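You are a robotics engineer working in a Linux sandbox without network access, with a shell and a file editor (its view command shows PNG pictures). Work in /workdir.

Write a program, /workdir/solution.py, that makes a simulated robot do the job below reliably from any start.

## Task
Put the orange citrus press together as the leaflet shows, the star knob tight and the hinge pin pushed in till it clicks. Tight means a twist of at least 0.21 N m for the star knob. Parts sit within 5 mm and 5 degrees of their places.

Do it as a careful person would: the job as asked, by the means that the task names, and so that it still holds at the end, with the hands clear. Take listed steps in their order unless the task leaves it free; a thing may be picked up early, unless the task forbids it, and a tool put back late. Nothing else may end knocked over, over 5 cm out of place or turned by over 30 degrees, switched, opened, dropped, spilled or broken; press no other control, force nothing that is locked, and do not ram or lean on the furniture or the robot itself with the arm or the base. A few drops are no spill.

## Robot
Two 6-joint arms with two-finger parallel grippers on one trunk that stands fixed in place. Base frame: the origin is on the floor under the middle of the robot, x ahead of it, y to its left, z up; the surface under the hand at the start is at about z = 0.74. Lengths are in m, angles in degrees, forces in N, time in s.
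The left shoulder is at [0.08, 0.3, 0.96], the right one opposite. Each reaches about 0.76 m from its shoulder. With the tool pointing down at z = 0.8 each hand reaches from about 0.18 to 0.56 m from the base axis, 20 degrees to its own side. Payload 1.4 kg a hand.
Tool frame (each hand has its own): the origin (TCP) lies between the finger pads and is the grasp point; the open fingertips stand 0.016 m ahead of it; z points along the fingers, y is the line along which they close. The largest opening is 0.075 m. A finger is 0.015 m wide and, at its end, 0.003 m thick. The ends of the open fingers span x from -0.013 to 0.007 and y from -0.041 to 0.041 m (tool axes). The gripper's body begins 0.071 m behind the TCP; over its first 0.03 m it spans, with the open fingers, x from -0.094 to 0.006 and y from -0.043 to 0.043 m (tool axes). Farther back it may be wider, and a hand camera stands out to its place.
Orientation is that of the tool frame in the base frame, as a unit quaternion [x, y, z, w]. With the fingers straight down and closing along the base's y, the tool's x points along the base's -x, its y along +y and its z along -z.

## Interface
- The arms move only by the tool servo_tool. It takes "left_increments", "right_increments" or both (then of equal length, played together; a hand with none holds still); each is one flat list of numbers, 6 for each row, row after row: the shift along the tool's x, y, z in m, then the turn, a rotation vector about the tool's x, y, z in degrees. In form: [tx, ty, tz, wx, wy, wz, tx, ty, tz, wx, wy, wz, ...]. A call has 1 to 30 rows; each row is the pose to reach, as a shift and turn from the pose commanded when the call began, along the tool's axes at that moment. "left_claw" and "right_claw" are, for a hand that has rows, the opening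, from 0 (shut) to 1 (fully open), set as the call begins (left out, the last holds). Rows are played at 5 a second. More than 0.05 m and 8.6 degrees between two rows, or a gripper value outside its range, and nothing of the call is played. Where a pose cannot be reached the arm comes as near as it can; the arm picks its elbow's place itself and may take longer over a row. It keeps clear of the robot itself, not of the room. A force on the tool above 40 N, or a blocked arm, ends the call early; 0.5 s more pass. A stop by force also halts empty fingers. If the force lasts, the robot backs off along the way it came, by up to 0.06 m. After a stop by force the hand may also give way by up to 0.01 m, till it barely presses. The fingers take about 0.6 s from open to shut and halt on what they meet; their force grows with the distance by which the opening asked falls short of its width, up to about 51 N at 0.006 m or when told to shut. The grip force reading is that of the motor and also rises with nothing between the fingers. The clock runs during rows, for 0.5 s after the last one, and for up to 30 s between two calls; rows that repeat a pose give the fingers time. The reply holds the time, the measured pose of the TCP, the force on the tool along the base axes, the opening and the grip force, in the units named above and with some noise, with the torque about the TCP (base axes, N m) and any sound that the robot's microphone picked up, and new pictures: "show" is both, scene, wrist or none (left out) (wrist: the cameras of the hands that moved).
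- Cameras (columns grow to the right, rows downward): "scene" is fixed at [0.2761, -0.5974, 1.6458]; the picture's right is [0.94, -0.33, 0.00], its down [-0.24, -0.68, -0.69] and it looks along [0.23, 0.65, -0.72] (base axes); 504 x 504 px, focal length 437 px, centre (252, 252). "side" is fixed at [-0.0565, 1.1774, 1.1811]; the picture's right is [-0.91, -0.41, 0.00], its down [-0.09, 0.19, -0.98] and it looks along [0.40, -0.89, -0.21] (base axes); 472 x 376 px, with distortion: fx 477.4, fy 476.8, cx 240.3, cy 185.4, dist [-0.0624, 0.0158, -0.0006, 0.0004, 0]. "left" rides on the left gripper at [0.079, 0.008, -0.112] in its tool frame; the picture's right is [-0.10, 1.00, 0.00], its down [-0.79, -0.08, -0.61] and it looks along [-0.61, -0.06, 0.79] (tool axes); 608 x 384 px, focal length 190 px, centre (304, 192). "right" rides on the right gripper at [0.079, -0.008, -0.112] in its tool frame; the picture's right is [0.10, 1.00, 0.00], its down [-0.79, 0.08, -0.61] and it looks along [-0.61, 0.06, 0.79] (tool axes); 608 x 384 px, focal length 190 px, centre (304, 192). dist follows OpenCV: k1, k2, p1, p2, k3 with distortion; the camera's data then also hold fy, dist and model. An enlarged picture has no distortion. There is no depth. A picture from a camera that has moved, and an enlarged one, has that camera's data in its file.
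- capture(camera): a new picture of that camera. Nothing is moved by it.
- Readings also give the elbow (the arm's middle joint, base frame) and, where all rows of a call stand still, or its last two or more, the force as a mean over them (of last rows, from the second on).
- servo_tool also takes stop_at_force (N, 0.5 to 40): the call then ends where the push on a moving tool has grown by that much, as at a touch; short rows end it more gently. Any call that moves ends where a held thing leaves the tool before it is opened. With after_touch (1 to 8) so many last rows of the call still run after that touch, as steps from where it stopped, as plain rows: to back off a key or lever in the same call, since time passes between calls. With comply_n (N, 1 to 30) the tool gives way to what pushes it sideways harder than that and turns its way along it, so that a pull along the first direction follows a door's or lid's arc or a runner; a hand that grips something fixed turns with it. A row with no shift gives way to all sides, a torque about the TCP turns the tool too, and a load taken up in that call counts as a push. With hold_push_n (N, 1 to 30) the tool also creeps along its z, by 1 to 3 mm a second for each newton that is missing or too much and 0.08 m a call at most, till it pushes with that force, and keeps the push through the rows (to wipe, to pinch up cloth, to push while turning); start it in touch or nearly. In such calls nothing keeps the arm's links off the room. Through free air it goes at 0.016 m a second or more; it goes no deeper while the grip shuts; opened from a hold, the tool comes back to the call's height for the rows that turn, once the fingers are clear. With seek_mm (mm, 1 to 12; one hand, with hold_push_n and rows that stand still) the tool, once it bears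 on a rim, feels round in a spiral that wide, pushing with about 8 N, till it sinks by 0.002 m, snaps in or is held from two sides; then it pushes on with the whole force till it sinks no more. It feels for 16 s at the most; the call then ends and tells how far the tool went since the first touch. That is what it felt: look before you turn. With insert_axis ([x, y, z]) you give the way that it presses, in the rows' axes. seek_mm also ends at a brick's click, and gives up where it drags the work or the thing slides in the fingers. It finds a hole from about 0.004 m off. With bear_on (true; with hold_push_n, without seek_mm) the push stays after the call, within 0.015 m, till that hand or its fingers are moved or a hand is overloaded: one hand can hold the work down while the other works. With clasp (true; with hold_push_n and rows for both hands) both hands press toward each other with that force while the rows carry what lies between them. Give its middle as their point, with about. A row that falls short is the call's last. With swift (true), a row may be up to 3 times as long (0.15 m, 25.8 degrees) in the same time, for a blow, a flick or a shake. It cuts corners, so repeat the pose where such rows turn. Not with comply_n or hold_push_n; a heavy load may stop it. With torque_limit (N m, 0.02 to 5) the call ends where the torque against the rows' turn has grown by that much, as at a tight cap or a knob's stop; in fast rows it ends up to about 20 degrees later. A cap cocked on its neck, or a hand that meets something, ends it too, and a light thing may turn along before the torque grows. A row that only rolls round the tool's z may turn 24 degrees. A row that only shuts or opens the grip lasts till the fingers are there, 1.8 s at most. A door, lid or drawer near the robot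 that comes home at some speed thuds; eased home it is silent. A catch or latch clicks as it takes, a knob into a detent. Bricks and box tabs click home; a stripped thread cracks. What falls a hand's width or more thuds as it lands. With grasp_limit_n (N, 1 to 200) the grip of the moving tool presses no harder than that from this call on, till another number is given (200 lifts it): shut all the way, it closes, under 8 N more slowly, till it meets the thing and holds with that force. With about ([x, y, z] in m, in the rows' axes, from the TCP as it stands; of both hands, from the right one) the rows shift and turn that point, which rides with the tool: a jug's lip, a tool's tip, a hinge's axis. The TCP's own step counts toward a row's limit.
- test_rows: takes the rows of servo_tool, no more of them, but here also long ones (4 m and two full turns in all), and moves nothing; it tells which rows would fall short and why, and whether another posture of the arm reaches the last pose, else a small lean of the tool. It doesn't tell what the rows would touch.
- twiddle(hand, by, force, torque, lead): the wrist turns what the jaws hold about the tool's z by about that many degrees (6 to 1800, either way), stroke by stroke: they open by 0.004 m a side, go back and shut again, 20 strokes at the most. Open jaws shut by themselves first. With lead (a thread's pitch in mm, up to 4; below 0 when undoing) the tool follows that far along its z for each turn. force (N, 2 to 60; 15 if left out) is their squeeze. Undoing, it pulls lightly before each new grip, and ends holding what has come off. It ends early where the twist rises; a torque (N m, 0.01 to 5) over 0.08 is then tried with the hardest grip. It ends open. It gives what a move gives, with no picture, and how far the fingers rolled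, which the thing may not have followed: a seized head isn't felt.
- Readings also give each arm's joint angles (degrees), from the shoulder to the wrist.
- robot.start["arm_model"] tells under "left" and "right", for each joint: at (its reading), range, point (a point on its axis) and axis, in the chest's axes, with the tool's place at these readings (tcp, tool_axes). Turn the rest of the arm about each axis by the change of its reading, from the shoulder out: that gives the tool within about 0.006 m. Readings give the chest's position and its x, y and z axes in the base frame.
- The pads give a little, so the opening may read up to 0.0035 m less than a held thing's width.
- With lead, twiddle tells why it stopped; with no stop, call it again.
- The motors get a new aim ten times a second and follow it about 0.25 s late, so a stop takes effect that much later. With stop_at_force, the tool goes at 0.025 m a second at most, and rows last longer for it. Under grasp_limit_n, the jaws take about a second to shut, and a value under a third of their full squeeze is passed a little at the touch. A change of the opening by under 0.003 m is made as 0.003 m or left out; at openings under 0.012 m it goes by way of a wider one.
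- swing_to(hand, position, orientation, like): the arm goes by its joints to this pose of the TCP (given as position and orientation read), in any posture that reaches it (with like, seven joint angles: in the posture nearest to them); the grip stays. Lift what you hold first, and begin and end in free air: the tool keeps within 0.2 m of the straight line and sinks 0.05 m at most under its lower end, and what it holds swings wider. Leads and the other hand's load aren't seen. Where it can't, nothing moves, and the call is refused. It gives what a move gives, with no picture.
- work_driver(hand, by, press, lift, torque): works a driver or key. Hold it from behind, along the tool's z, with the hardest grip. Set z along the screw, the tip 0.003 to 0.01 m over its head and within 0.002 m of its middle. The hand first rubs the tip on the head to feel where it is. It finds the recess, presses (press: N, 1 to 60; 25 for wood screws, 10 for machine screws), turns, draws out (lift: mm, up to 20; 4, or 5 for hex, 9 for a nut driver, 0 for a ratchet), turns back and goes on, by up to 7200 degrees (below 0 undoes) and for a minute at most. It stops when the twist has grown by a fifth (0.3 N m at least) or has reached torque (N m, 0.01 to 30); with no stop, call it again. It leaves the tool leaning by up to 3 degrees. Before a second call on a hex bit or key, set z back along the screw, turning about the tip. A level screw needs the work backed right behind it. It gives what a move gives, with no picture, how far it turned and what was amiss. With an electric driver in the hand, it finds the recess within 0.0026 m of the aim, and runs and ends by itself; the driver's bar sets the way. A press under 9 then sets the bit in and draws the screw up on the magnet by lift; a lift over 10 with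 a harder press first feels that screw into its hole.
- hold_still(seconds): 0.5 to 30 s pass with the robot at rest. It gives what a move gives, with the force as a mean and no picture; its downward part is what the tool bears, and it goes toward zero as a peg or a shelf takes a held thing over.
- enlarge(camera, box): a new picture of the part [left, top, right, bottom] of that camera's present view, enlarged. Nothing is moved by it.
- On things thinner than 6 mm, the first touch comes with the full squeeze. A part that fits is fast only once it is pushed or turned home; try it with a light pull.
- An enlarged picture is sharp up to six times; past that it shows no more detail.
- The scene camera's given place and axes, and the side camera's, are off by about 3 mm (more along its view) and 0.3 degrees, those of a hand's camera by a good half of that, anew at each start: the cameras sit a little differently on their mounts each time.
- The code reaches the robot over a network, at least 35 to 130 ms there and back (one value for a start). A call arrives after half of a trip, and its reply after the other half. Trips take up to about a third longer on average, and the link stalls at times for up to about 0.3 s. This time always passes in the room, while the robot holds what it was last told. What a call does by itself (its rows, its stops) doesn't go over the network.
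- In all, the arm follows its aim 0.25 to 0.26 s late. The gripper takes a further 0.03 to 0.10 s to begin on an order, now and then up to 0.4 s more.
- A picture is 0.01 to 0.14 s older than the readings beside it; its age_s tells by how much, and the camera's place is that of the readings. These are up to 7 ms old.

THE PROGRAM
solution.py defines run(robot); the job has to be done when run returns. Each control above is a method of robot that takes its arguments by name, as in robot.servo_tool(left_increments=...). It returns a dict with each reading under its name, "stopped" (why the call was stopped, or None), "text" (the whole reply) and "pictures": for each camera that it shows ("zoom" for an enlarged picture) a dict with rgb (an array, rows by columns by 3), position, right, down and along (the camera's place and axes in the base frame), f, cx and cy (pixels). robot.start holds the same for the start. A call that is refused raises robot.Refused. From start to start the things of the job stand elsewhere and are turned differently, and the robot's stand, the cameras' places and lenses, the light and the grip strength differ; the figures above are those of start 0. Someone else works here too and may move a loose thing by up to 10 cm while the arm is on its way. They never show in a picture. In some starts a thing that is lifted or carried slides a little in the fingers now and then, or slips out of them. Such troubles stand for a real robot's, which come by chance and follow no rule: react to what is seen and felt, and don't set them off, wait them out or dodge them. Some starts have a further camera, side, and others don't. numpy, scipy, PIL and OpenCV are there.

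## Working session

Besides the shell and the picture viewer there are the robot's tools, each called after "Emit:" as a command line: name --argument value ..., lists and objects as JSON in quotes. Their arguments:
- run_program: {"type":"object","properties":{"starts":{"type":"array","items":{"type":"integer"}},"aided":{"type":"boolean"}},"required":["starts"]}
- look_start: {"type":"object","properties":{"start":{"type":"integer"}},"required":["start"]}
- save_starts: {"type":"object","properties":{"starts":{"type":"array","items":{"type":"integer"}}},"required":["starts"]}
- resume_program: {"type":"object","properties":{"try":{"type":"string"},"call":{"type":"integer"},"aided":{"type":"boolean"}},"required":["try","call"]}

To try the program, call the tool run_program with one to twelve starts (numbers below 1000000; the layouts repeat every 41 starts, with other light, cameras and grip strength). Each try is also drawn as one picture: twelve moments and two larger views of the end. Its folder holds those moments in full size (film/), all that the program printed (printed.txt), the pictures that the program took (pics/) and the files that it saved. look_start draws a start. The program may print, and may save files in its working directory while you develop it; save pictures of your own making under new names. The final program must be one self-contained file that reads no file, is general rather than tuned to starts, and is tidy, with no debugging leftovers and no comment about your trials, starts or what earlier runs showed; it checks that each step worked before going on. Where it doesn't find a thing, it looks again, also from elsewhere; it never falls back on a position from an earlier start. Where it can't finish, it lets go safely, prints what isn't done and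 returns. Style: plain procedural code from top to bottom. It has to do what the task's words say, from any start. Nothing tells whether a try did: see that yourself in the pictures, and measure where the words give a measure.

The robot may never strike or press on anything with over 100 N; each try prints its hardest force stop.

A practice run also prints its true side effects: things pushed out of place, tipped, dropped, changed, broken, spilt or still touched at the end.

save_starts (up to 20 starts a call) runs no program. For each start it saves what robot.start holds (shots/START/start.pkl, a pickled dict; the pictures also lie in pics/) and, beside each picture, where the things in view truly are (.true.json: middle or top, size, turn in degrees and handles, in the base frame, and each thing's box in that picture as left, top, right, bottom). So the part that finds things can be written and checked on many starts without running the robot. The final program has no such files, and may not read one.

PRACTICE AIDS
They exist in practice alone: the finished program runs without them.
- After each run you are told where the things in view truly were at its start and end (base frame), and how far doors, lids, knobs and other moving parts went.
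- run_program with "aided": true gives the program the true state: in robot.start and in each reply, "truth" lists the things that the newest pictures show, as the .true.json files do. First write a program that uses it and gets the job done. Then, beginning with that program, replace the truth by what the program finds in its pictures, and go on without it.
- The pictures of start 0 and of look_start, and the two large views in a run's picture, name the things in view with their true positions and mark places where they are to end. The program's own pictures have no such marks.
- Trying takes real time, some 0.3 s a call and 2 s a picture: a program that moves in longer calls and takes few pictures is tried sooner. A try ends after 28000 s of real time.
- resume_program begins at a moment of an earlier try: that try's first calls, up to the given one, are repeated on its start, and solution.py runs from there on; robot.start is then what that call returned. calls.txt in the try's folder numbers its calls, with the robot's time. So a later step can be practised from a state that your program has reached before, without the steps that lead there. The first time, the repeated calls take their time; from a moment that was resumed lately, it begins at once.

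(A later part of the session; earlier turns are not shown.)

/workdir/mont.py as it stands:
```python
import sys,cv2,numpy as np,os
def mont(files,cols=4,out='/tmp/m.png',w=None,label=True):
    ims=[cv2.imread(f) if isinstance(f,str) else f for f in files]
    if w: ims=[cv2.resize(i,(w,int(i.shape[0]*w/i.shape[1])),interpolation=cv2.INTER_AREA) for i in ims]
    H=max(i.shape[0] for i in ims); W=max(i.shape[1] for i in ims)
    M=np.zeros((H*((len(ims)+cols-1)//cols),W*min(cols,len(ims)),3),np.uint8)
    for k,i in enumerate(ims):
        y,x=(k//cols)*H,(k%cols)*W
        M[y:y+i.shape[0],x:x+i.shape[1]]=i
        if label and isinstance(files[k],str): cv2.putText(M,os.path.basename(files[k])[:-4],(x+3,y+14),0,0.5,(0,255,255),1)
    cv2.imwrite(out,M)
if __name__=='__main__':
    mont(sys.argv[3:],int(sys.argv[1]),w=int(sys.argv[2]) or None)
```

```bash
cd /workdir; cat lg.sh; ./lg.sh 037_start489 440 600 | cut -c1-150 | grep -v "^  m\|learn m[0-9]*  $" | head -150
```

```text
#!/bin/bash
# lg.sh RUN FROM TO : compact log between calls
python3 - "$@" <<'P'
import sys,re
run,a,b=sys.argv[1],int(sys.argv[2]),int(sys.argv[3]); c=0; L=open(f'/workdir/runs/{run}/log.txt').read().split('\n'); fits={}; sm=0
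for l in L:
    m=re.search(r'#(\d+)',l)
    if m: c=int(m[1])
    if not a<=c<=b: continue
    l=re.sub(r' +',' ',l).replace('[ ','[').replace('stopped in row','STOP').strip()
    if re.match(r'm\d+ ',l):
        fits[l.split()[0]]=l
        if ' NO ' in l: print(' '.join(l.split()[:10]))
        continue
    if l.startswith('learn'):
        f=fits.get(l.split()[1],'').split(' d[')[0].split(); l=' '.join(f[:2]+f[3:4]+f[5:7]+l.split()[2:])
        if len(sys.argv)>4: l=re.sub(r'err \[.*\] ','',l)
    if re.match(r'#\d+ s . n[12] off',l) and len(sys.argv)>4: continue
    print(l[:130])
P
#440 s l n1 on off [0.7 0.7 -0.1] 0.3 F[-2 1 0] tq0.04 w21.3
#441 s l n5 off [-1.2 -1.4 -1.4] 0.5 F[1 -1 -2] tq-0.02 w21.3
m342 #442 pin sc0.50 ev10
bring(left pin .) #442
#443 s l n10 off [-0.1 0.5 -0.3] 0.9 F[0 -2 0] tq-0.03 w21.3
m344 #444 pin sc0.55 ev12 off 99.0 57.5 19.8
m346 #445 l head NO sc0.00 ev-0 su0 co0.00 len0
m347 #445 l knob NO sc0.00 ev-0 su0 co0.00 len0
#446 s l n8 off [-1.9 -1. -0.7] 0.2 F[2 -2 -1] tq-0.04 w21.3
#447 s l n3 12 off [0.3 0.5 1.4] 0.8 F[0 -2 0] tq0.03 w21.3
line_up(left pin . 0.04) #447
m348 #448 pin sc0.55 ev11 off 40.0 1.9 0.1
m350 #448 head sc0.69 ev15 off 0.8 0.4 0.7
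m351 #448 knob sc0.40 ev4 off 0.4 0.2 0.2
#449 s l n1 off [-0.1 -0.3 0.2] 0.4 F[0 -1 0] tq0.05 w21.3
slide_in(left pin .) #449
#450 s l n7 14 off [-0.3 -2.3 -0.5] 0.5 F[-5 -1 1] tq0.15 w21.3
m352 #451 pin sc0.54 ev8 off 29.9 0.9 1.0
m354 #451 head sc0.66 ev13 off 0.8 0.3 0.7
m355 #451 knob sc0.54 ev7 off 0.2 0.2 0.2
push_through(left pin .) #451
#452 s l n1 off [0.4 -0.9 0.1] 0.7 F[-3 0 0] tq0.06 w21.3
#453 s l n1 off [0.6 -0.7 -0.4] 0.2 F[-2 -3 2] tq0.07 w21.3
m356 #454 pin sc0.57 ev9 off 30.4 1.5 0.6
m358 #454 head sc0.69 ev15 off 0.8 0.3 0.7
m359 #454 knob sc0.51 ev8 off 0.1 0.2 0.3
#455 s l n4 off [1.2 -7.8 -0.9] 2.2 F[-3 -3 2] tq0.00 w21.3
#456 s l n4 on off [0.4 -1.6 0.8] 0.1 F[3 -3 0] tq-0.09 w21.3
m360 #457 l pin NO sc0.50 ev3 su2 co1.00 len58
m361 #457 pin~ sc0.54 ev5 off 22.9 3.3 2.3
m362 #457 head sc0.74 ev18 off 0.8 0.3 0.7
m363 #457 knob sc0.63 ev9 off 0.1 0.3 0.3
#458 s l n3 off [-0.1 0.8 -0.4] 0.7 F[7 1 -1] tq-0.29 w21.3
m364 #459 pin sc0.56 ev7 off 28.6 0.6 1.0
m366 #459 head sc0.76 ev6 off 0.8 0.3 0.7
m367 #459 knob sc0.62 ev6 off 0.0 0.3 0.4
#460 s l n4 off [1.3 -7.7 0. ] 2.6 F[1 0 0] tq-0.19 w21.3
#461 s l n4 on off [0.1 -1.4 1.1] 0.6 F[3 -3 0] tq-0.03 w21.3
m368 #462 l pin NO sc0.69 ev3 su2 co1.00 len44
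m369 #462 pin~ sc0.70 ev5 off 22.0 0.9 3.4
m370 #462 head sc0.63 ev17 off 0.8 0.4 0.7
m371 #462 knob sc0.62 ev8 off 0.0 0.3 0.4
#463 s l n4 off [-1.3 1.6 -1.1] 0.5 F[6 -2 -3] tq-0.15 w21.3
#464 s l n1 off [-0.9 0.4 -1.1] 0.4 F[-1 3 -1] tq-0.01 w21.3
m372 #465 pin sc0.53 ev6 off 28.1 1.3 1.4
m374 #465 head sc0.65 ev12 off 0.7 0.3 0.7
m375 #465 knob sc0.67 ev8 off -0.1 0.2 0.5
#466 s l n4 off [0.9 -8.4 -1. ] 2.5 F[3 -3 -2] tq-0.13 w21.3
#467 s l n4 on off [0.7 -1.9 0.7] 0.5 F[2 -3 0] tq-0.01 w21.3
m376 #468 l pin NO sc0.63 ev3 su1 co1.00 len30
m377 #468 pin~ sc0.65 ev4 off 22.5 1.8 2.3
m378 #468 head sc0.63 ev19 off 0.7 0.4 0.7
m379 #468 knob sc0.54 ev8 off -0.1 0.3 0.5
#469 s l n1 on off [0.1 -1. 0.2] 0.2 F[2 -1 -1] tq0.05 w21.3
#470 s l n5 off [-0.9 0.4 -1.5] 0.6 F[0 0 -2] tq-0.04 w21.3
line_up(left pin . 0.04) #470
m380 #471 pin sc0.59 ev7 off 41.3 3.0 1.8
m382 #471 head sc0.71 ev13 off 0.7 0.3 0.6
m383 #471 knob sc0.62 ev8 off -0.1 0.3 0.5
#472 s l n2 off [-0.6 -0.4 1. ] 0.3 F[0 1 -1] tq-0.06 w21.3
#473 s l n1 off [-0.3 -0.1 -0.9] 0.5 F[-1 2 -1] tq-0.03 w21.3
m384 #474 pin sc0.52 ev8 off 39.6 0.5 0.9
m386 #474 head sc0.74 ev19 off 0.7 0.4 0.6
m387 #474 knob sc0.60 ev9 off -0.1 0.3 0.5
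#475 s l n1 off [0.4 0.9 0.5] 0.5 F[2 -3 0] tq0.06 w21.3
#476 s l n1 off [-0.4 -0.6 0.1] 0.2 F[0 0 1] tq-0.04 w21.3
m388 #477 pin sc0.50 ev8 off 40.1 0.4 0.2
m390 #477 head sc0.75 ev19 off 0.7 0.4 0.6
m391 #477 knob sc0.54 ev8 off -0.2 0.3 0.5
sway_in(left pin . 0.0295 0.0025) #477
#478 s l n30 16 off [0.6 -2.5 -0.7] 0.7 F[3 0 -3] tq0.00 w21.3
#479 s l n30 on 16 off [0.6 -1.9 -0.3] 0.7 F[1 -3 -1] tq-0.02 w21.3
m392 #480 pin sc0.61 ev8 off 31.0 0.8 0.4
m394 #480 head sc0.64 ev13 off 0.7 0.4 0.6
m395 #480 knob sc0.57 ev9 off -0.2 0.3 0.5
push_through(left pin .) #480
#481 s l n1 off [-0.5 -1.5 -0.1] 0.6 F[-1 1 0] tq-0.10 w21.3
#482 s l n1 off [0. -0.5 -0.4] 0.2 F[0 0 2] tq-0.06 w21.3
m396 #483 pin sc0.58 ev7 off 30.5 0.6 0.0
m398 #483 head sc0.65 ev19 off 0.7 0.4 0.6
m399 #483 knob sc0.55 ev9 off -0.2 0.3 0.5
#484 s l n4 off [0.8 -8.4 -0.3] 2.8 F[1 -3 -1] tq0.00 w21.3
#485 s l n4 on off [0.4 -1.5 0.8] 0.4 F[0 -3 -1] tq0.09 w21.3
m400 #486 l pin NO sc0.93 ev4 su1 co1.00 len22
m401 #486 l pin~ NO sc0.95 ev3 su0 co1.00 len19
m402 #486 head sc0.60 ev19 off 0.7 0.4 0.6
m403 #486 knob sc0.66 ev8 off -0.2 0.3 0.5
#487 s l n3 off [0.1 2.4 -1.4] 0.6 F[4 5 -3] tq-0.24 w21.3
#488 s l n1 off [-1. -0.2 -0.3] 0.6 F[4 0 0] tq-0.15 w21.3
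m404 #489 pin sc0.56 ev6 off 28.4 0.8 0.4
m406 #489 head sc0.65 ev16 off 0.6 0.4 0.6
m407 #489 knob sc0.57 ev8 off -0.3 0.3 0.5
#490 s l n4 off [0.5 -8.7 -0.4] 2.6 F[2 0 -1] tq-0.17 w21.3
#491 s l n4 on off [0.1 -3.5 0.6] 0.9 F[2 1 1] tq-0.28 w21.3
m408 #492 l pin NO sc0.78 ev3 su1 co1.00 len26
m409 #492 pin~ sc0.82 ev5 off 23.8 0.2 3.9
m410 #492 head sc0.59 ev19 off 0.6 0.4 0.6
m411 #492 knob sc0.60 ev7 off -0.3 0.3 0.5
#493 s l n4 off [-1.2 1.7 -0.1] 0.5 F[5 5 -3] tq-0.28 w21.3
#494 s l n1 off [0.2 0.8 0.1] 0.4 F[-1 3 -1] tq-0.06 w21.3
m412 #495 pin sc0.57 ev7 off 29.0 1.4 0.6
m414 #495 head sc0.66 ev17 off 0.6 0.4 0.6
m415 #495 knob sc0.61 ev9 off -0.3 0.3 0.6
#496 s l n4 off [1.3 -9.7 -0.6] 2.9 F[5 -2 -4] tq-0.22 w21.3
#497 s l n5 on off [-0.2 -1.8 0.8] 0.5 F[1 1 -3] tq-0.04 w21.3
m416 #498 l pin NO sc0.75 ev3 su1 co1.00 len26
m417 #498 l pin~ NO sc0.72 ev4 su0 co1.00 len26
m418 #498 head sc0.64 ev20 off 0.6 0.4 0.6
m419 #498 knob sc0.55 ev7 off -0.3 0.3 0.5
#499 s l n1 on off [-0.1 -1.5 0.3] 0.1 F[0 1 -1] tq-0.04 w21.3
#500 s l n5 off [-0. 0.9 -0.8] 0.5 F[0 3 0] tq-0.03 w21.3
line_up(left pin . 0.04) #500
m420 #501 pin sc0.55 ev8 off 40.0 2.9 2.0
m422 #501 head sc0.72 ev18 off 0.6 0.4 0.6
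m423 #501 knob sc0.59 ev9 off -0.3 0.3 0.5
#502 s l n2 off [-1. -0.8 0.7] 0.5 F[-1 2 0] tq-0.01 w21.3
#503 s l n1 off [0.2 -0.4 1. ] 0.4 F[0 2 -2] tq-0.02 w21.3
#504 s l n1 off [-0.4 1.3 -0.9] 0.2 F[0 -1 2] tq0.00 w21.3
#505 s l n1 off [-0. -0.1 -1.4] 0.3 F[-1 3 -1] tq-0.01 w21.3
m424 #506 pin sc0.53 ev9 off 39.3 1.8 0.9
m426 #506 head sc0.76 ev19 off 0.6 0.4 0.6
m427 #506 knob sc0.53 ev8 off -0.3 0.3 0.5
#507 s l n1 off [0.2 -1.1 1.3] 0.3 F[2 -2 1] tq-0.02 w21.3
#508 s l n1 off [-0.7 0.6 -0.1] 0.3 F[2 -4 0] tq0.01 w21.3
m428 #509 pin sc0.49 ev8 off 39.7 0.5 0.5
m430 #509 head sc0.75 ev19 off 0.6 0.4 0.6
m431 #509 knob sc0.51 ev8 off -0.3 0.3 0.5
sway_in(left pin . 0.0295 0.003) #509
#510 s l n30 16 off [0.6 -2.9 -0.3] 1.1 F[2 -2 -4] tq-0.02 w21.3
#511 s l n30 on 16 off [0.9 -1.3 -0.1] 0.5 F[0 -1 0] tq-0.02 w21.3
m432 #512 pin sc0.60 ev7 off 30.0 0.9 0.3
m434 #512 head sc0.63 ev16 off 0.6 0.4 0.6
m435 #512 knob sc0.53 ev9 off -0.3 0.3 0.5
push_through(left pin .) #512
#513 s l n1 off [0.6 -0.5 -0.1] 0.5 F[2 -5 0] tq0.02 w21.3
#514 s l n1 off [0.2 -1.8 -0.3] 0.5 F[0 2 -2] tq-0.08 w21.3
m436 #515 pin sc0.62 ev8 off 31.4 0.6 0.4
m438 #515 head sc0.63 ev17 off 0.6 0.4 0.6
m439 #515 knob sc0.57 ev8 off -0.3 0.3 0.5
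#516 s l n4 off [-0.3 -8.3 0.4] 2.7 F[1 0 -2] tq-0.22 w21.3
#517 s l n4 on off [-1.1 -3.9 1.4] 1.0 F[6 -3 -4] tq-0.18 w21.3
m440 #518 l pin NO sc0.93 ev3 su0 co1.00 len18
m441 #518 l pin~ NO sc0.84 ev3 su1 co1.00 len22
m442 #518 head sc0.59 ev19 off 0.6 0.4 0.6
m443 #518 knob sc0.64 ev7 off -0.3 0.3 0.5
#519 s l n4 off [0.1 4. -1.8] 1.3 F[5 6 -2] tq-0.23 w21.3
#520 s l n2 off [-0.2 2.2 -0.4] 0.9 F[6 1 -6] tq-0.16 w21.3
m444 #521 pin sc0.62 ev7 off 27.3 0.4 0.5
m446 #521 head sc0.66 ev19 off 0.6 0.4 0.6
m447 #521 knob sc0.56 ev8 off -0.3 0.3 0.5
```

```bash
cd /workdir; ./lg.sh 037_start489 384 414 q | cut -c1-130; ./lg.sh 037_start489 578 630 q | cut -c1-130; sed -n 1,128p src/d_parts.py
```

```text
m300 #384 lever sc0.57 ev27 off 24.0 1.0 0.3
m302 #384 head sc0.56 ev5 off 0.6 0.4 0.7
slide_in(left lever .) #387
sway_in(left lever . 0.0135 0.0018) #387
#388 s l n30 16 off [-2.1 0.1 2.2] 0.2 F[2 -2 6] tq0.05 w11.0
#389 s l n30 on 16 off [-2.9 1.4 2.5] 0.2 F[1 -1 6] tq0.04 w11.0
m303 #390 lever sc0.57 ev20 off 19.6 3.3 2.7
m305 #390 l head NO sc0.67 ev4 su3 co0.76 len54
#391 s l n2 on off [-0.9 0.9 0.5] 0.3 F[3 -1 2] tq0.04 w11.0
line_up(left lever . 0.024) #392
m306 #393 lever sc0.60 ev26 off 23.6 3.3 3.0
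m308 #393 l head NO sc0.64 ev3 su4 co0.70 len57
#394 s l n3 off [-1. 0.8 0.3] 0.6 F[-2 1 -4] tq-0.01 w11.0
m309 #396 lever sc0.59 ev28 off 23.6 0.3 0.3
m311 #396 head sc0.64 ev7 off 0.6 0.4 0.7
sway_in(left lever . 0.0135 0.0025) #396
#397 s l n30 16 off [-1.1 -3.1 2.4] 0.5 F[2 -1 4] tq0.04 w11.0
#398 s l n30 on 16 off [-2. -1.5 3.4] 0.3 F[0 0 5] tq0.00 w11.0
m312 #399 lever sc0.60 ev24 off 19.5 2.3 2.0
m314 #399 head sc0.71 ev5 off 0.6 0.4 0.7
#400 s l n2 on off [-0.9 -1.6 1.2] 0.2 F[4 1 -2] tq-0.01 w11.0
line_up(left lever . 0.024) #401
m315 #402 lever sc0.61 ev27 off 24.0 2.9 2.0
m317 #402 head sc0.59 ev4 off 0.7 0.4 0.8
m318 #405 lever sc0.61 ev28 off 24.1 0.6 0.1
m320 #405 head sc0.65 ev7 off 0.7 0.4 0.8
sway_in(left lever . 0.0135 0.003) #405
#406 s l n30 16 off [1.6 -1. 0.3] 0.5 F[4 -2 -2] tq0.09 w11.0
#407 s l n30 on 16 off [0. 0.2 0.1] 0.2 F[2 0 -1] tq0.00 w11.0
m321 #408 lever sc0.63 ev25 off 13.7 0.6 0.2
m323 #408 l head NO sc0.75 ev3 su5 co0.68 len53
lower(left lever .) #408
#409 s l n6 14 off [-0. -0.6 1.7] 0.2 F[-1 0 0] tq-0.01 w11.0
m324 #410 lever sc0.59 ev17 off 0.3 0.4 0.2
m326 #410 head sc0.90 ev5 off 0.7 0.4 0.8
leave(left lever) #410
#411 s l n1 on off [-0. -0.2 -0.2] 0.2 F[-1 0 -4] tq0.00 w11.0
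#412 s l n3 on w=23 200 off [2.3 -0.1 1.2] 0.5 F[0 0 -2] tq-0.02 w23.2
#413 s l n6 off [1.3 -0.1 -0.2] 0.5 F[1 0 -1] tq-0.03 w23.2
m327 #414 head sc0.70 ev6 off 0.7 0.4 0.8
m328 #414 lever sc0.49 ev32 off -1.1 1.2 1.0
next_step() #414
take(left pin lean0 w22) #414
m512 #580 l pin NO sc0.89 ev3 su0 co1.00 len17
m513 #580 l pin~ NO sc0.86 ev3 su0 co1.00 len18
m514 #580 head sc0.55 ev17 off 0.5 0.4 0.6
m515 #580 l knob NO sc0.45 ev3 su2 co1.00 len70
sway_in(left pin . 0.0295 0.0025) #580
#581 s l n30 16 off [-0.1 -0.6 -2.3] 0.7 F[3 -2 -1] tq0.00 w21.3
#582 s l n30 on 16 off [-0. -1. -1.2] 0.7 F[0 0 1] tq0.01 w21.3
m516 #583 l pin NO sc0.00 ev-0 su0 co0.00 len0
m517 #583 l pin~ NO sc0.00 ev-0 su0 co0.00 len0
m518 #583 head sc0.57 ev19 off 0.5 0.4 0.6
m519 #583 knob sc0.76 ev8 off -0.4 0.2 0.6
push_through(left pin .) #583
m520 #586 l pin NO sc0.00 ev-0 su0 co0.00 len0
m521 #586 l pin~ NO sc0.00 ev-0 su0 co0.00 len0
m522 #586 head sc0.55 ev12 off 0.5 0.4 0.6
m523 #586 knob sc0.73 ev5 off -0.4 0.2 0.6
#587 s l n4 off [-1.3 -4.5 0.1] 1.2 F[2 1 -3] tq-0.17 w21.3
#588 s l n2 on off [-0.6 -1.4 0.7] 0.2 F[7 2 -2] tq-0.22 w21.3
m524 #589 l pin NO sc0.00 ev-0 su0 co0.00 len0
m525 #589 l pin~ NO sc0.00 ev-0 su0 co0.00 len0
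m526 #589 head sc0.64 ev22 off 0.5 0.4 0.6
m527 #589 knob sc0.77 ev7 off -0.4 0.2 0.6
leave(left pin) #589
#590 s l n1 on off [-0.6 -0.9 0.2] 0.2 F[6 2 -2] tq-0.17 w21.3
#591 s l n3 on w=33 200 off [-0. 0.3 0.8] 0.3 F[2 1 1] tq-0.05 w33.4
#592 s l n6 off [1.1 0.4 2.4] 0.9 F[1 1 -2] tq0.01 w33.4
m528 #593 head sc0.68 ev22 off 0.5 0.4 0.6
m529 #593 knob sc0.69 ev10 off -0.4 0.2 0.6
m530 #593 l pin NO sc0.00 ev-0 su0 co0.00 len0
m531 #593 l pin~ NO sc0.00 ev-0 su0 co0.00 len0
m532 #594 head sc0.71 ev27 off 0.5 0.4 0.6
m533 #594 knob sc0.68 ev10 off -0.4 0.2 0.6
m534 #594 l pin NO sc0.00 ev-0 su0 co0.00 len0
m535 #594 l pin~ NO sc0.00 ev-0 su0 co0.00 len0
m536 #595 head sc0.71 ev27 off 0.5 0.4 0.6
m537 #595 knob sc0.67 ev10 off -0.4 0.1 0.6
m538 #595 l pin NO sc0.00 ev-0 su0 co0.00 len0
m539 #595 l pin~ NO sc0.00 ev-0 su0 co0.00 len0
TROUBLE the hinge pin is not where it was
recover() #595
#596 s l n3 on w=33 200 off [1.1 0.3 2.6] 0.9 F[2 0 -2] tq-0.02 w33.4
#597 s l n6 off [-0. 0.3 -0.4] 0.3 F[0 1 -1] tq0.00 w33.4
look_below(left) #597
m542 #598 l pin~ NO sc0.96 ev4 su3 co1.00 len35
m541 #598 pin~ sc0.95 ev6 off 18.6 3.7 3.7
next_step() #598
click_pin() #598
#599 s l n19 w=75 off [-0.8 0.3 -0.6] 0.4 F[-4 1 -2] tq-0.01 w74.9
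m543 #600 head sc0.58 ev6 off 0.5 0.4 0.5
m544 #600 knob sc0.83 ev10 off -0.4 0.1 0.5
m545 #600 pin sc0.69 ev13 off 15.9 2.2 2.5
m547 #604 head sc0.63 ev7 off 0.5 0.4 0.5
m548 #604 knob sc0.84 ev13 off -0.4 0.1 0.5
m549 #604 pin sc0.65 ev14 off 15.9 2.4 2.8
m551 #607 head sc0.63 ev7 off 0.5 0.4 0.5
m552 #607 knob sc0.84 ev13 off -0.4 0.1 0.5
m553 #607 pin sc0.65 ev14 off 15.9 2.5 2.9
#610 s l n3 on w=64 off [0.2 -0.8 0.3] 0.2 F[-1 1 -1] tq0.06 w66.1
#611 s l n3 on w=55 off [0.6 0. 0.7] 0.3 F[3 -1 3] tq0.05 w55.9
EXTRA heard snap
#612 s l n3 on w=0 off [0.9 0.2 0.5] 0.5 F[4 -1 5] tq0.07 w50.5
#613 s l n3 on w=75 200 off [0.4 -0.1 0.1] 0.4 F[1 0 1] tq0.04 w74.9
squeeze 0.0055 0.0505 1
#614 s l n6 off [-0.5 -0.6 0. ] 0.3 F[-2 0 -1] tq-0.01 w74.9
m555 #615 head sc0.73 ev12 off 0.5 0.4 0.5
m556 #615 knob sc0.82 ev12 off -0.4 0.1 0.5
m557 #615 pin sc0.78 ev11 off 0.2 3.5 0.7
next_step() #615
straighten_lever() #615
#616 s l n5 w=40 off [-1.4 -0.6 0.3] 0.8 F[0 -1 -1] tq0.06 w39.9
m559 #617 l head NO sc0.57 ev4 su6 co0.63 len91
m560 #617 lever sc0.50 ev31 off 0.0 0.7 3.1
#618 s l n6 12 off [1.9 -0.1 1.5] 0.6 F[0 -1 1] tq-0.01 w39.9
#623 s l n3 on w=0 8 off [1.5 -0. 0.6] 0.1 F[-2 1 -1] tq-0.06 w11.4
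#624 s l n3 on w=40 200 off [1. -0.5 0.9] 0.2 F[3 -1 1] tq-0.03 w40.7
#625 s l n6 off [0.2 0.3 -1. ] 0.3 F[1 0 -3] tq0.02 w40.7
m562 #626 head sc0.61 ev9 off 0.6 0.4 0.5
m563 #626 lever sc0.52 ev34 off -0.4 0.6 1.4
next_step() #626
#627 s l n22 off [-1.1 -1. 1.3] 0.3 F[-1 2 2] tq0.01 w40.7
END calls 627 sim 859s fast ['knob', 'lever', 'pin'] real 1959s cpu 85s fitted ['ring', 'funnel', 'cone', 'head', 'knob', 'lever',



# ---------------------------------------------------------------- the parts (outlines in mm)

ALONG_X, ALONG_Y = turn('y', 90), turn('x', -90)


def fork_ear(y0, y1):
    a = np.radians(np.linspace(-90, 90, 11))
    outer = np.vstack([[15, 11], np.stack([30 + 10.4 * np.cos(a), 21.3 + 10.4 * np.sin(a)], 1), [15, 31.6], [15, 21.3]])
    a = np.concatenate([[-2.4], a, [2.4, np.pi]])
    inner = np.stack([30 + 4.2 * np.cos(a), 21.3 + 4.2 * np.sin(a)], 1)
    return loft([np.stack([o[:, 0], np.full(len(o), y), o[:, 1]], 1)
                 for o, y in ((outer, y0), (outer, y1), (inner, y1), (inner, y0))], ORANGE, hollow=True)


def stand_foot(inset, z):
    return oblong(-33 + inset, 148.7 - inset, 57.9 - inset, z, 39.6 - inset, 6)


def stud_hole(z):
    return circle(4.6, z, 16) @ rot('z', -11.25)


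FOOT = [loft([stand_foot(2.5, 3), stand_foot(0, 5.5), stand_foot(0, 12.6), stand_foot(1.3, 15.6), stand_foot(4.3, 17)],
             ORANGE, sharp=60),
        lathe([(36.2, 17), (36.2, 17.5)], BLACK, x=85),
        loft([square(23.7, 17, 5, 3), square(17, 30, 4, 3), square(16.8, 46, 3, 3)], ORANGE)]
MESH = {
    'stand base': mesh(*FOOT),
    'stand': mesh(
        *FOOT,
        loft([square(9.8, 46), square(9.8, 196.6), square(8.2, 200)], STEEL, sharp=20),
        loft([square(16, 105.7, 1.5), square(16, 112, 1.5)], STEEL),
        lathe([(3.7, 200), (3.7, 218), (2.2, 220)], STEEL, n=12, sharp=60)),
    'ring': mesh(
        loft([square(16.5, 0, 4, 3), square(16.5, 36, 4, 3), square(10.2, 36, 0.01, 3), square(10.2, 0, 0.01, 3)],
             ORANGE, hollow=True),
        lathe([(49.2, 0), (49.2, 11.6), (41.1, 11.6), (41.1, 0)], ORANGE, hollow=True, n=48, x=85),
        slab([(15.5, 0.6), (37.3, 0.6), (37.3, 10.1), (15.5, 30.2)], -6.8, 6.8, ORANGE)),
    'funnel': mesh(
        lathe([(15.6, 0), (15.6, 8), (39.5, 20.5), (39.5, 32.5), (47, 32.5), (47, 50), (45, 50), (45, 35), (37.7, 35),
               (37.7, 23), (14.1, 9), (14.1, 0)], STEEL, hollow=True, n=40)),
    'cone': mesh(
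        lathe([(43, 1.7), (43, 2)], STEEL, n=48),
        lathe([(24.6, 2), (24.2, 13.5), (20.6, 21.5), (15.3, 29.5), (6.9, 36.5), (1, 41)], STEEL, n=24, sharp=100),
        *[loft([oblong(28.3, 39, 1.2, 1.9), oblong(28.3, 39, 1.2, 2.02)], BLACK, place=turn('z', 15 * k))
          for k in range(24)]),
    'head': mesh(
        loft([square(16.1, 0.4, 2.6, 3), square(16.1, 28.3, 2.6, 3)], ORANGE),
        loft([square(16.3, 28.3, 0.4, 3), square(16.3, 35.6, 0.4, 3), stud_hole(35.6), stud_hole(28.3)],
             ORANGE, hollow=True),
        fork_ear(6.6, 14.5), fork_ear(-14.5, -6.6),
        loft([oblong(15, 39, 14.5, 0.4), oblong(15, 39, 14.5, 9.5)], ORANGE)),
    'knob': mesh(
        loft([lobed(r, 3.1, 6, z, 36) for r, z in ((15.45, 10.2), (15.85, 10.6), (15.85, 20.4), (13.3, 23))], BLACK),
        lathe([(9.8, 0), (9.8, 10.2)], BLACK, n=20)),
    'lever': mesh(
        lathe([(10.4, -6), (10.4, 6), (4.1, 6), (4.1, -6)], ORANGE, hollow=True, place=ALONG_Y, n=20),
        loft([oblong(5.5, 132.5, 5.6, -6.9), oblong(5.5, 132.5, 5.6, 7.1)], ORANGE),
        lathe([(9.3, 131.4), (10.4, 132.5), (11.1, 187.2), (7.6, 190.8)], BLACK, place=ALONG_X, n=16, sharp=60),
        lathe([(37.5, -62), (35.6, -52), (32.5, -42), (27.4, -32), (17.7, -22), (5.2, -15.8), (5.2, -6.9)], STEEL,
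              n=24, x=55)),
    'pin': mesh(
        loft([circle(10.1, -21.5, 6), circle(11.1, -20.5, 6), circle(11.1, -1, 6), circle(10.1, 0, 6)], BLACK,
             place=ALONG_X @ turn('z', 30)),
        lathe([(3.6, 0), (3.6, 30), (1.3, 36.8)], STEEL, place=ALONG_X, n=12, sharp=60)),
    'board': mesh(loft([oblong(-150, 150, 180, 0), oblong(-150, 150, 180, 9)], GREY)),
}
PARTS = ('stand', 'ring', 'funnel', 'cone', 'head', 'knob', 'lever', 'pin')
TITLE = dict(stand='stand', ring='ring arm', funnel='funnel', cone='reamer cone', head='fork head', knob='star knob',
             lever='lever', pin='hinge pin', board='board')
SURFACE = {name: cloud(MESH[name], 0.003) for name in PARTS}
MESH = {name: dict(m, shell=cloud(m, spacing), skin=cloud(m, spacing, corners=False))
        for name, m in MESH.items() for spacing in [0.012 if np.ptp(m['V']) > 0.07 else 0.007]}
TABLE, BOARD_TOP = 0.74, 0.749

# The turns that leave a part looking the same.
SYMMETRY = {name: np.eye(4)[None] for name in MESH}
SYMMETRY.update({name: np.array([turn(axis, 360 * k / n) for k in range(n)])
                 for name, axis, n in (('funnel', 'z', 24), ('cone', 'z', 24), ('knob', 'z', 6), ('pin', 'x', 6))})

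# Where each part belongs in the stand's frame, and the part that it goes onto.
PLACE = dict(stand=np.eye(4), ring=shift(0, 0, 0.112), funnel=shift(0.085, 0, 0.091), cone=shift(0.085, 0, 0.126),
             head=shift(0, 0, 0.172), knob=shift(0, 0, 0.208), lever=shift(0.03, 0, 0.1933),
             pin=shift(0.03, -0.0146, 0.1933) @ turn('z', 90))
MATE = dict(ring='stand', funnel='ring', cone='funnel', head='stand', knob='stand', lever='head', pin='head')

# How far from its place a part's straight way in begins, and how far from it the close fit begins.
ENTRY = dict(ring=0.113, funnel=0.04, cone=0.022, head=0.053, knob=0.017, lever=0.043, pin=0.042)
MOUTH = dict(ring=0.088, funnel=0.012, cone=0.014, head=0.028, knob=0.012, lever=0.021, pin=0.037)
# How far from their places the knob and the pin stop when they are merely put in, and the knob's twist in N m.
LOOSE = dict(knob=0.008, pin=0.016)
TIGHT = 0.45
HOME_SPAN = 0.0507

# How a part can lie, turned from upright about its x and then its y: the usual ways, some of them partly on the
# board's edge, and the ways in which it may land after a fall.
RESTS = dict({name: [(0, 0)] for name in MESH}, funnel=[(0, 0), (0, 41), (0, 22)],
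             knob=[(0, 0), (0, 90), (180, 0), (0, 62)], lever=[(0, 0), (0, 34), (0, 11), (14, 32), (-14, 32)])
FALLEN = dict(ring=[(180, 11.6)], funnel=[(180, 0)], cone=[(0, 132)], head=[(90, 0), (-90, 0), (0, -90), (180, 0)],
              knob=[(90, 0), (65, 0)], lever=[(112, 0), (-112, 0)], pin=[(0, 14), (0, -28), (0, -90)])
# The ways in which a part can be put down for another grasp.
STEADY = dict(ring=[(0, 0), (180, 11.6)], funnel=[(0, 0), (0, 41)], cone=[(0, 0)], head=[(0, 0), (90, 0), (-90, 0)],
              knob=[(0, 0), (90, 0), (0, 90)], lever=[(0, 0)], pin=[(0, 0)])


def rest_pose(name, rest):
    """A part lying in that way, with its middle over the origin and its lowest point at z = 0."""
    T = turn('y', rest[1]) @ turn('x', rest[0])
    V = apply(T, MESH[name]['V'])
    middle = (V.min(0) + V.max(0)) / 2
    return shift(-middle[0], -middle[1], 0 if rest == (0, 0) and name in ('stand', 'cone') else -V[:, 2].min()) @ T


# ---------------------------------------------------------------- the gripper (mm, tool frame)

# Along a finger: z, the x of its sloping back, and its thickness. Its front is at x = 7.
FINGER = np.array([(16, -13, 3), (-8, -35, 9), (-28, -55, 19), (-42, -75, 25), (-62, -94, 25)], float)
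PALM = -47


def finger(side, width, grow=0.0):
    half = 500 * width
    rings = [np.array([(x, side * y, z + (grow if z > 0 else 0)) for x, y in (
        (7 + grow, half - grow), (back - grow, half - grow), (back - grow, half + thick + grow),
        (7 + grow, half + thick + grow))]) for z, back, thick in FINGER]
    return loft(rings, HIDING)
```

```bash
cd /workdir; cd runs/037_start489; python3 ../../mont.py 3 520 v448.jpg v454.jpg v457.jpg v515.jpg v580.jpg v589.jpg v593.jpg v600.jpg v414.jpg; cd ../..; for r in runs/03[4-7]_*; do echo -n "$(basename $r | sed s/_start/:/) $(grep -c '^push_through' $r/log.txt)/$(grep -c 'sway_in(.* lever' $r/log.txt)/$(grep -c 'feel_in(.* funnel' $r/log.txt)  "; done
```

```text
034:287 2/1/1  034:290 1/2/1  034:291 1/1/2  034:293 1/1/1  034:296 1/1/1  034:300 1/1/2  034:302 1/1/1  034:304 1/2/1  034:305 1/1/1  034:306 1/1/1  034:307 1/1/1  034:308 1/1/1  035:292 1/1/1  035:299 3/1/2  035:301 1/1/1  035:310 1/1/1  035:311 1/1/2  035:315 1/2/1  035:318 1/2/1  035:321 1/2/1  035:322 1/1/1  035:323 1/1/1  035:351 1/1/1  035:359 1/2/1  036:411 1/2/1  036:412 1/1/1  036:417 1/1/1  036:418 1/1/1  036:420 1/2/1  036:421 1/1/1  036:426 1/1/1  036:432 1/7/6  036:435 0/0/0  036:436 1/3/1  036:437 1/4/1  036:439 0/1/1  037:435 1/1/3  037:439 1/1/1  037:463 3/3/1  037:474 1/1/1  037:476 1/3/3  037:480 1/1/2  037:481 1/1/1  037:483 1/1/1  037:484 1/2/1  037:488 1/1/1  037:489 5/3/1  037:490 1/1/1  
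```

View /tmp/m.png

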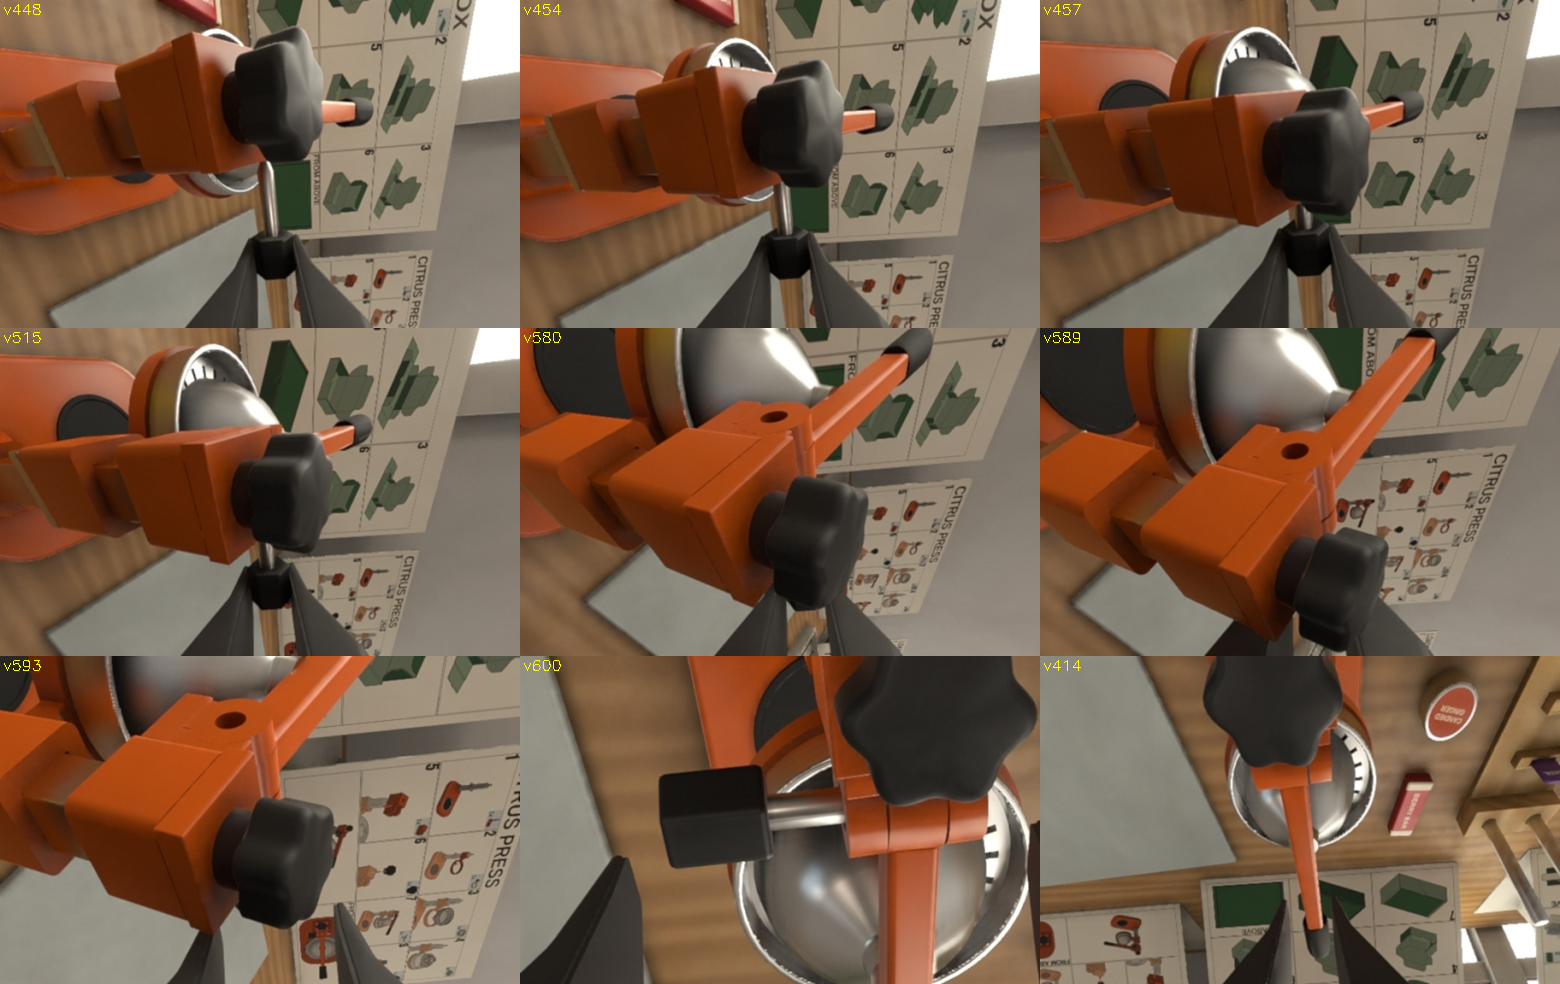

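```bash
cd /workdir; awk 'length>120' src/[a-w]_*.py; ./mk.sh y_debug.py; python3 fake.py 18 2>&1 | tail -1
```

```text
2651 ../solution.py
END calls 356 sim 393s fast ['knob', 'lever', 'pin'] real 31s cpu 32s fitted ['ring', 'funnel', 'cone', 'head', 'knob', 'lever', 'pin']
```

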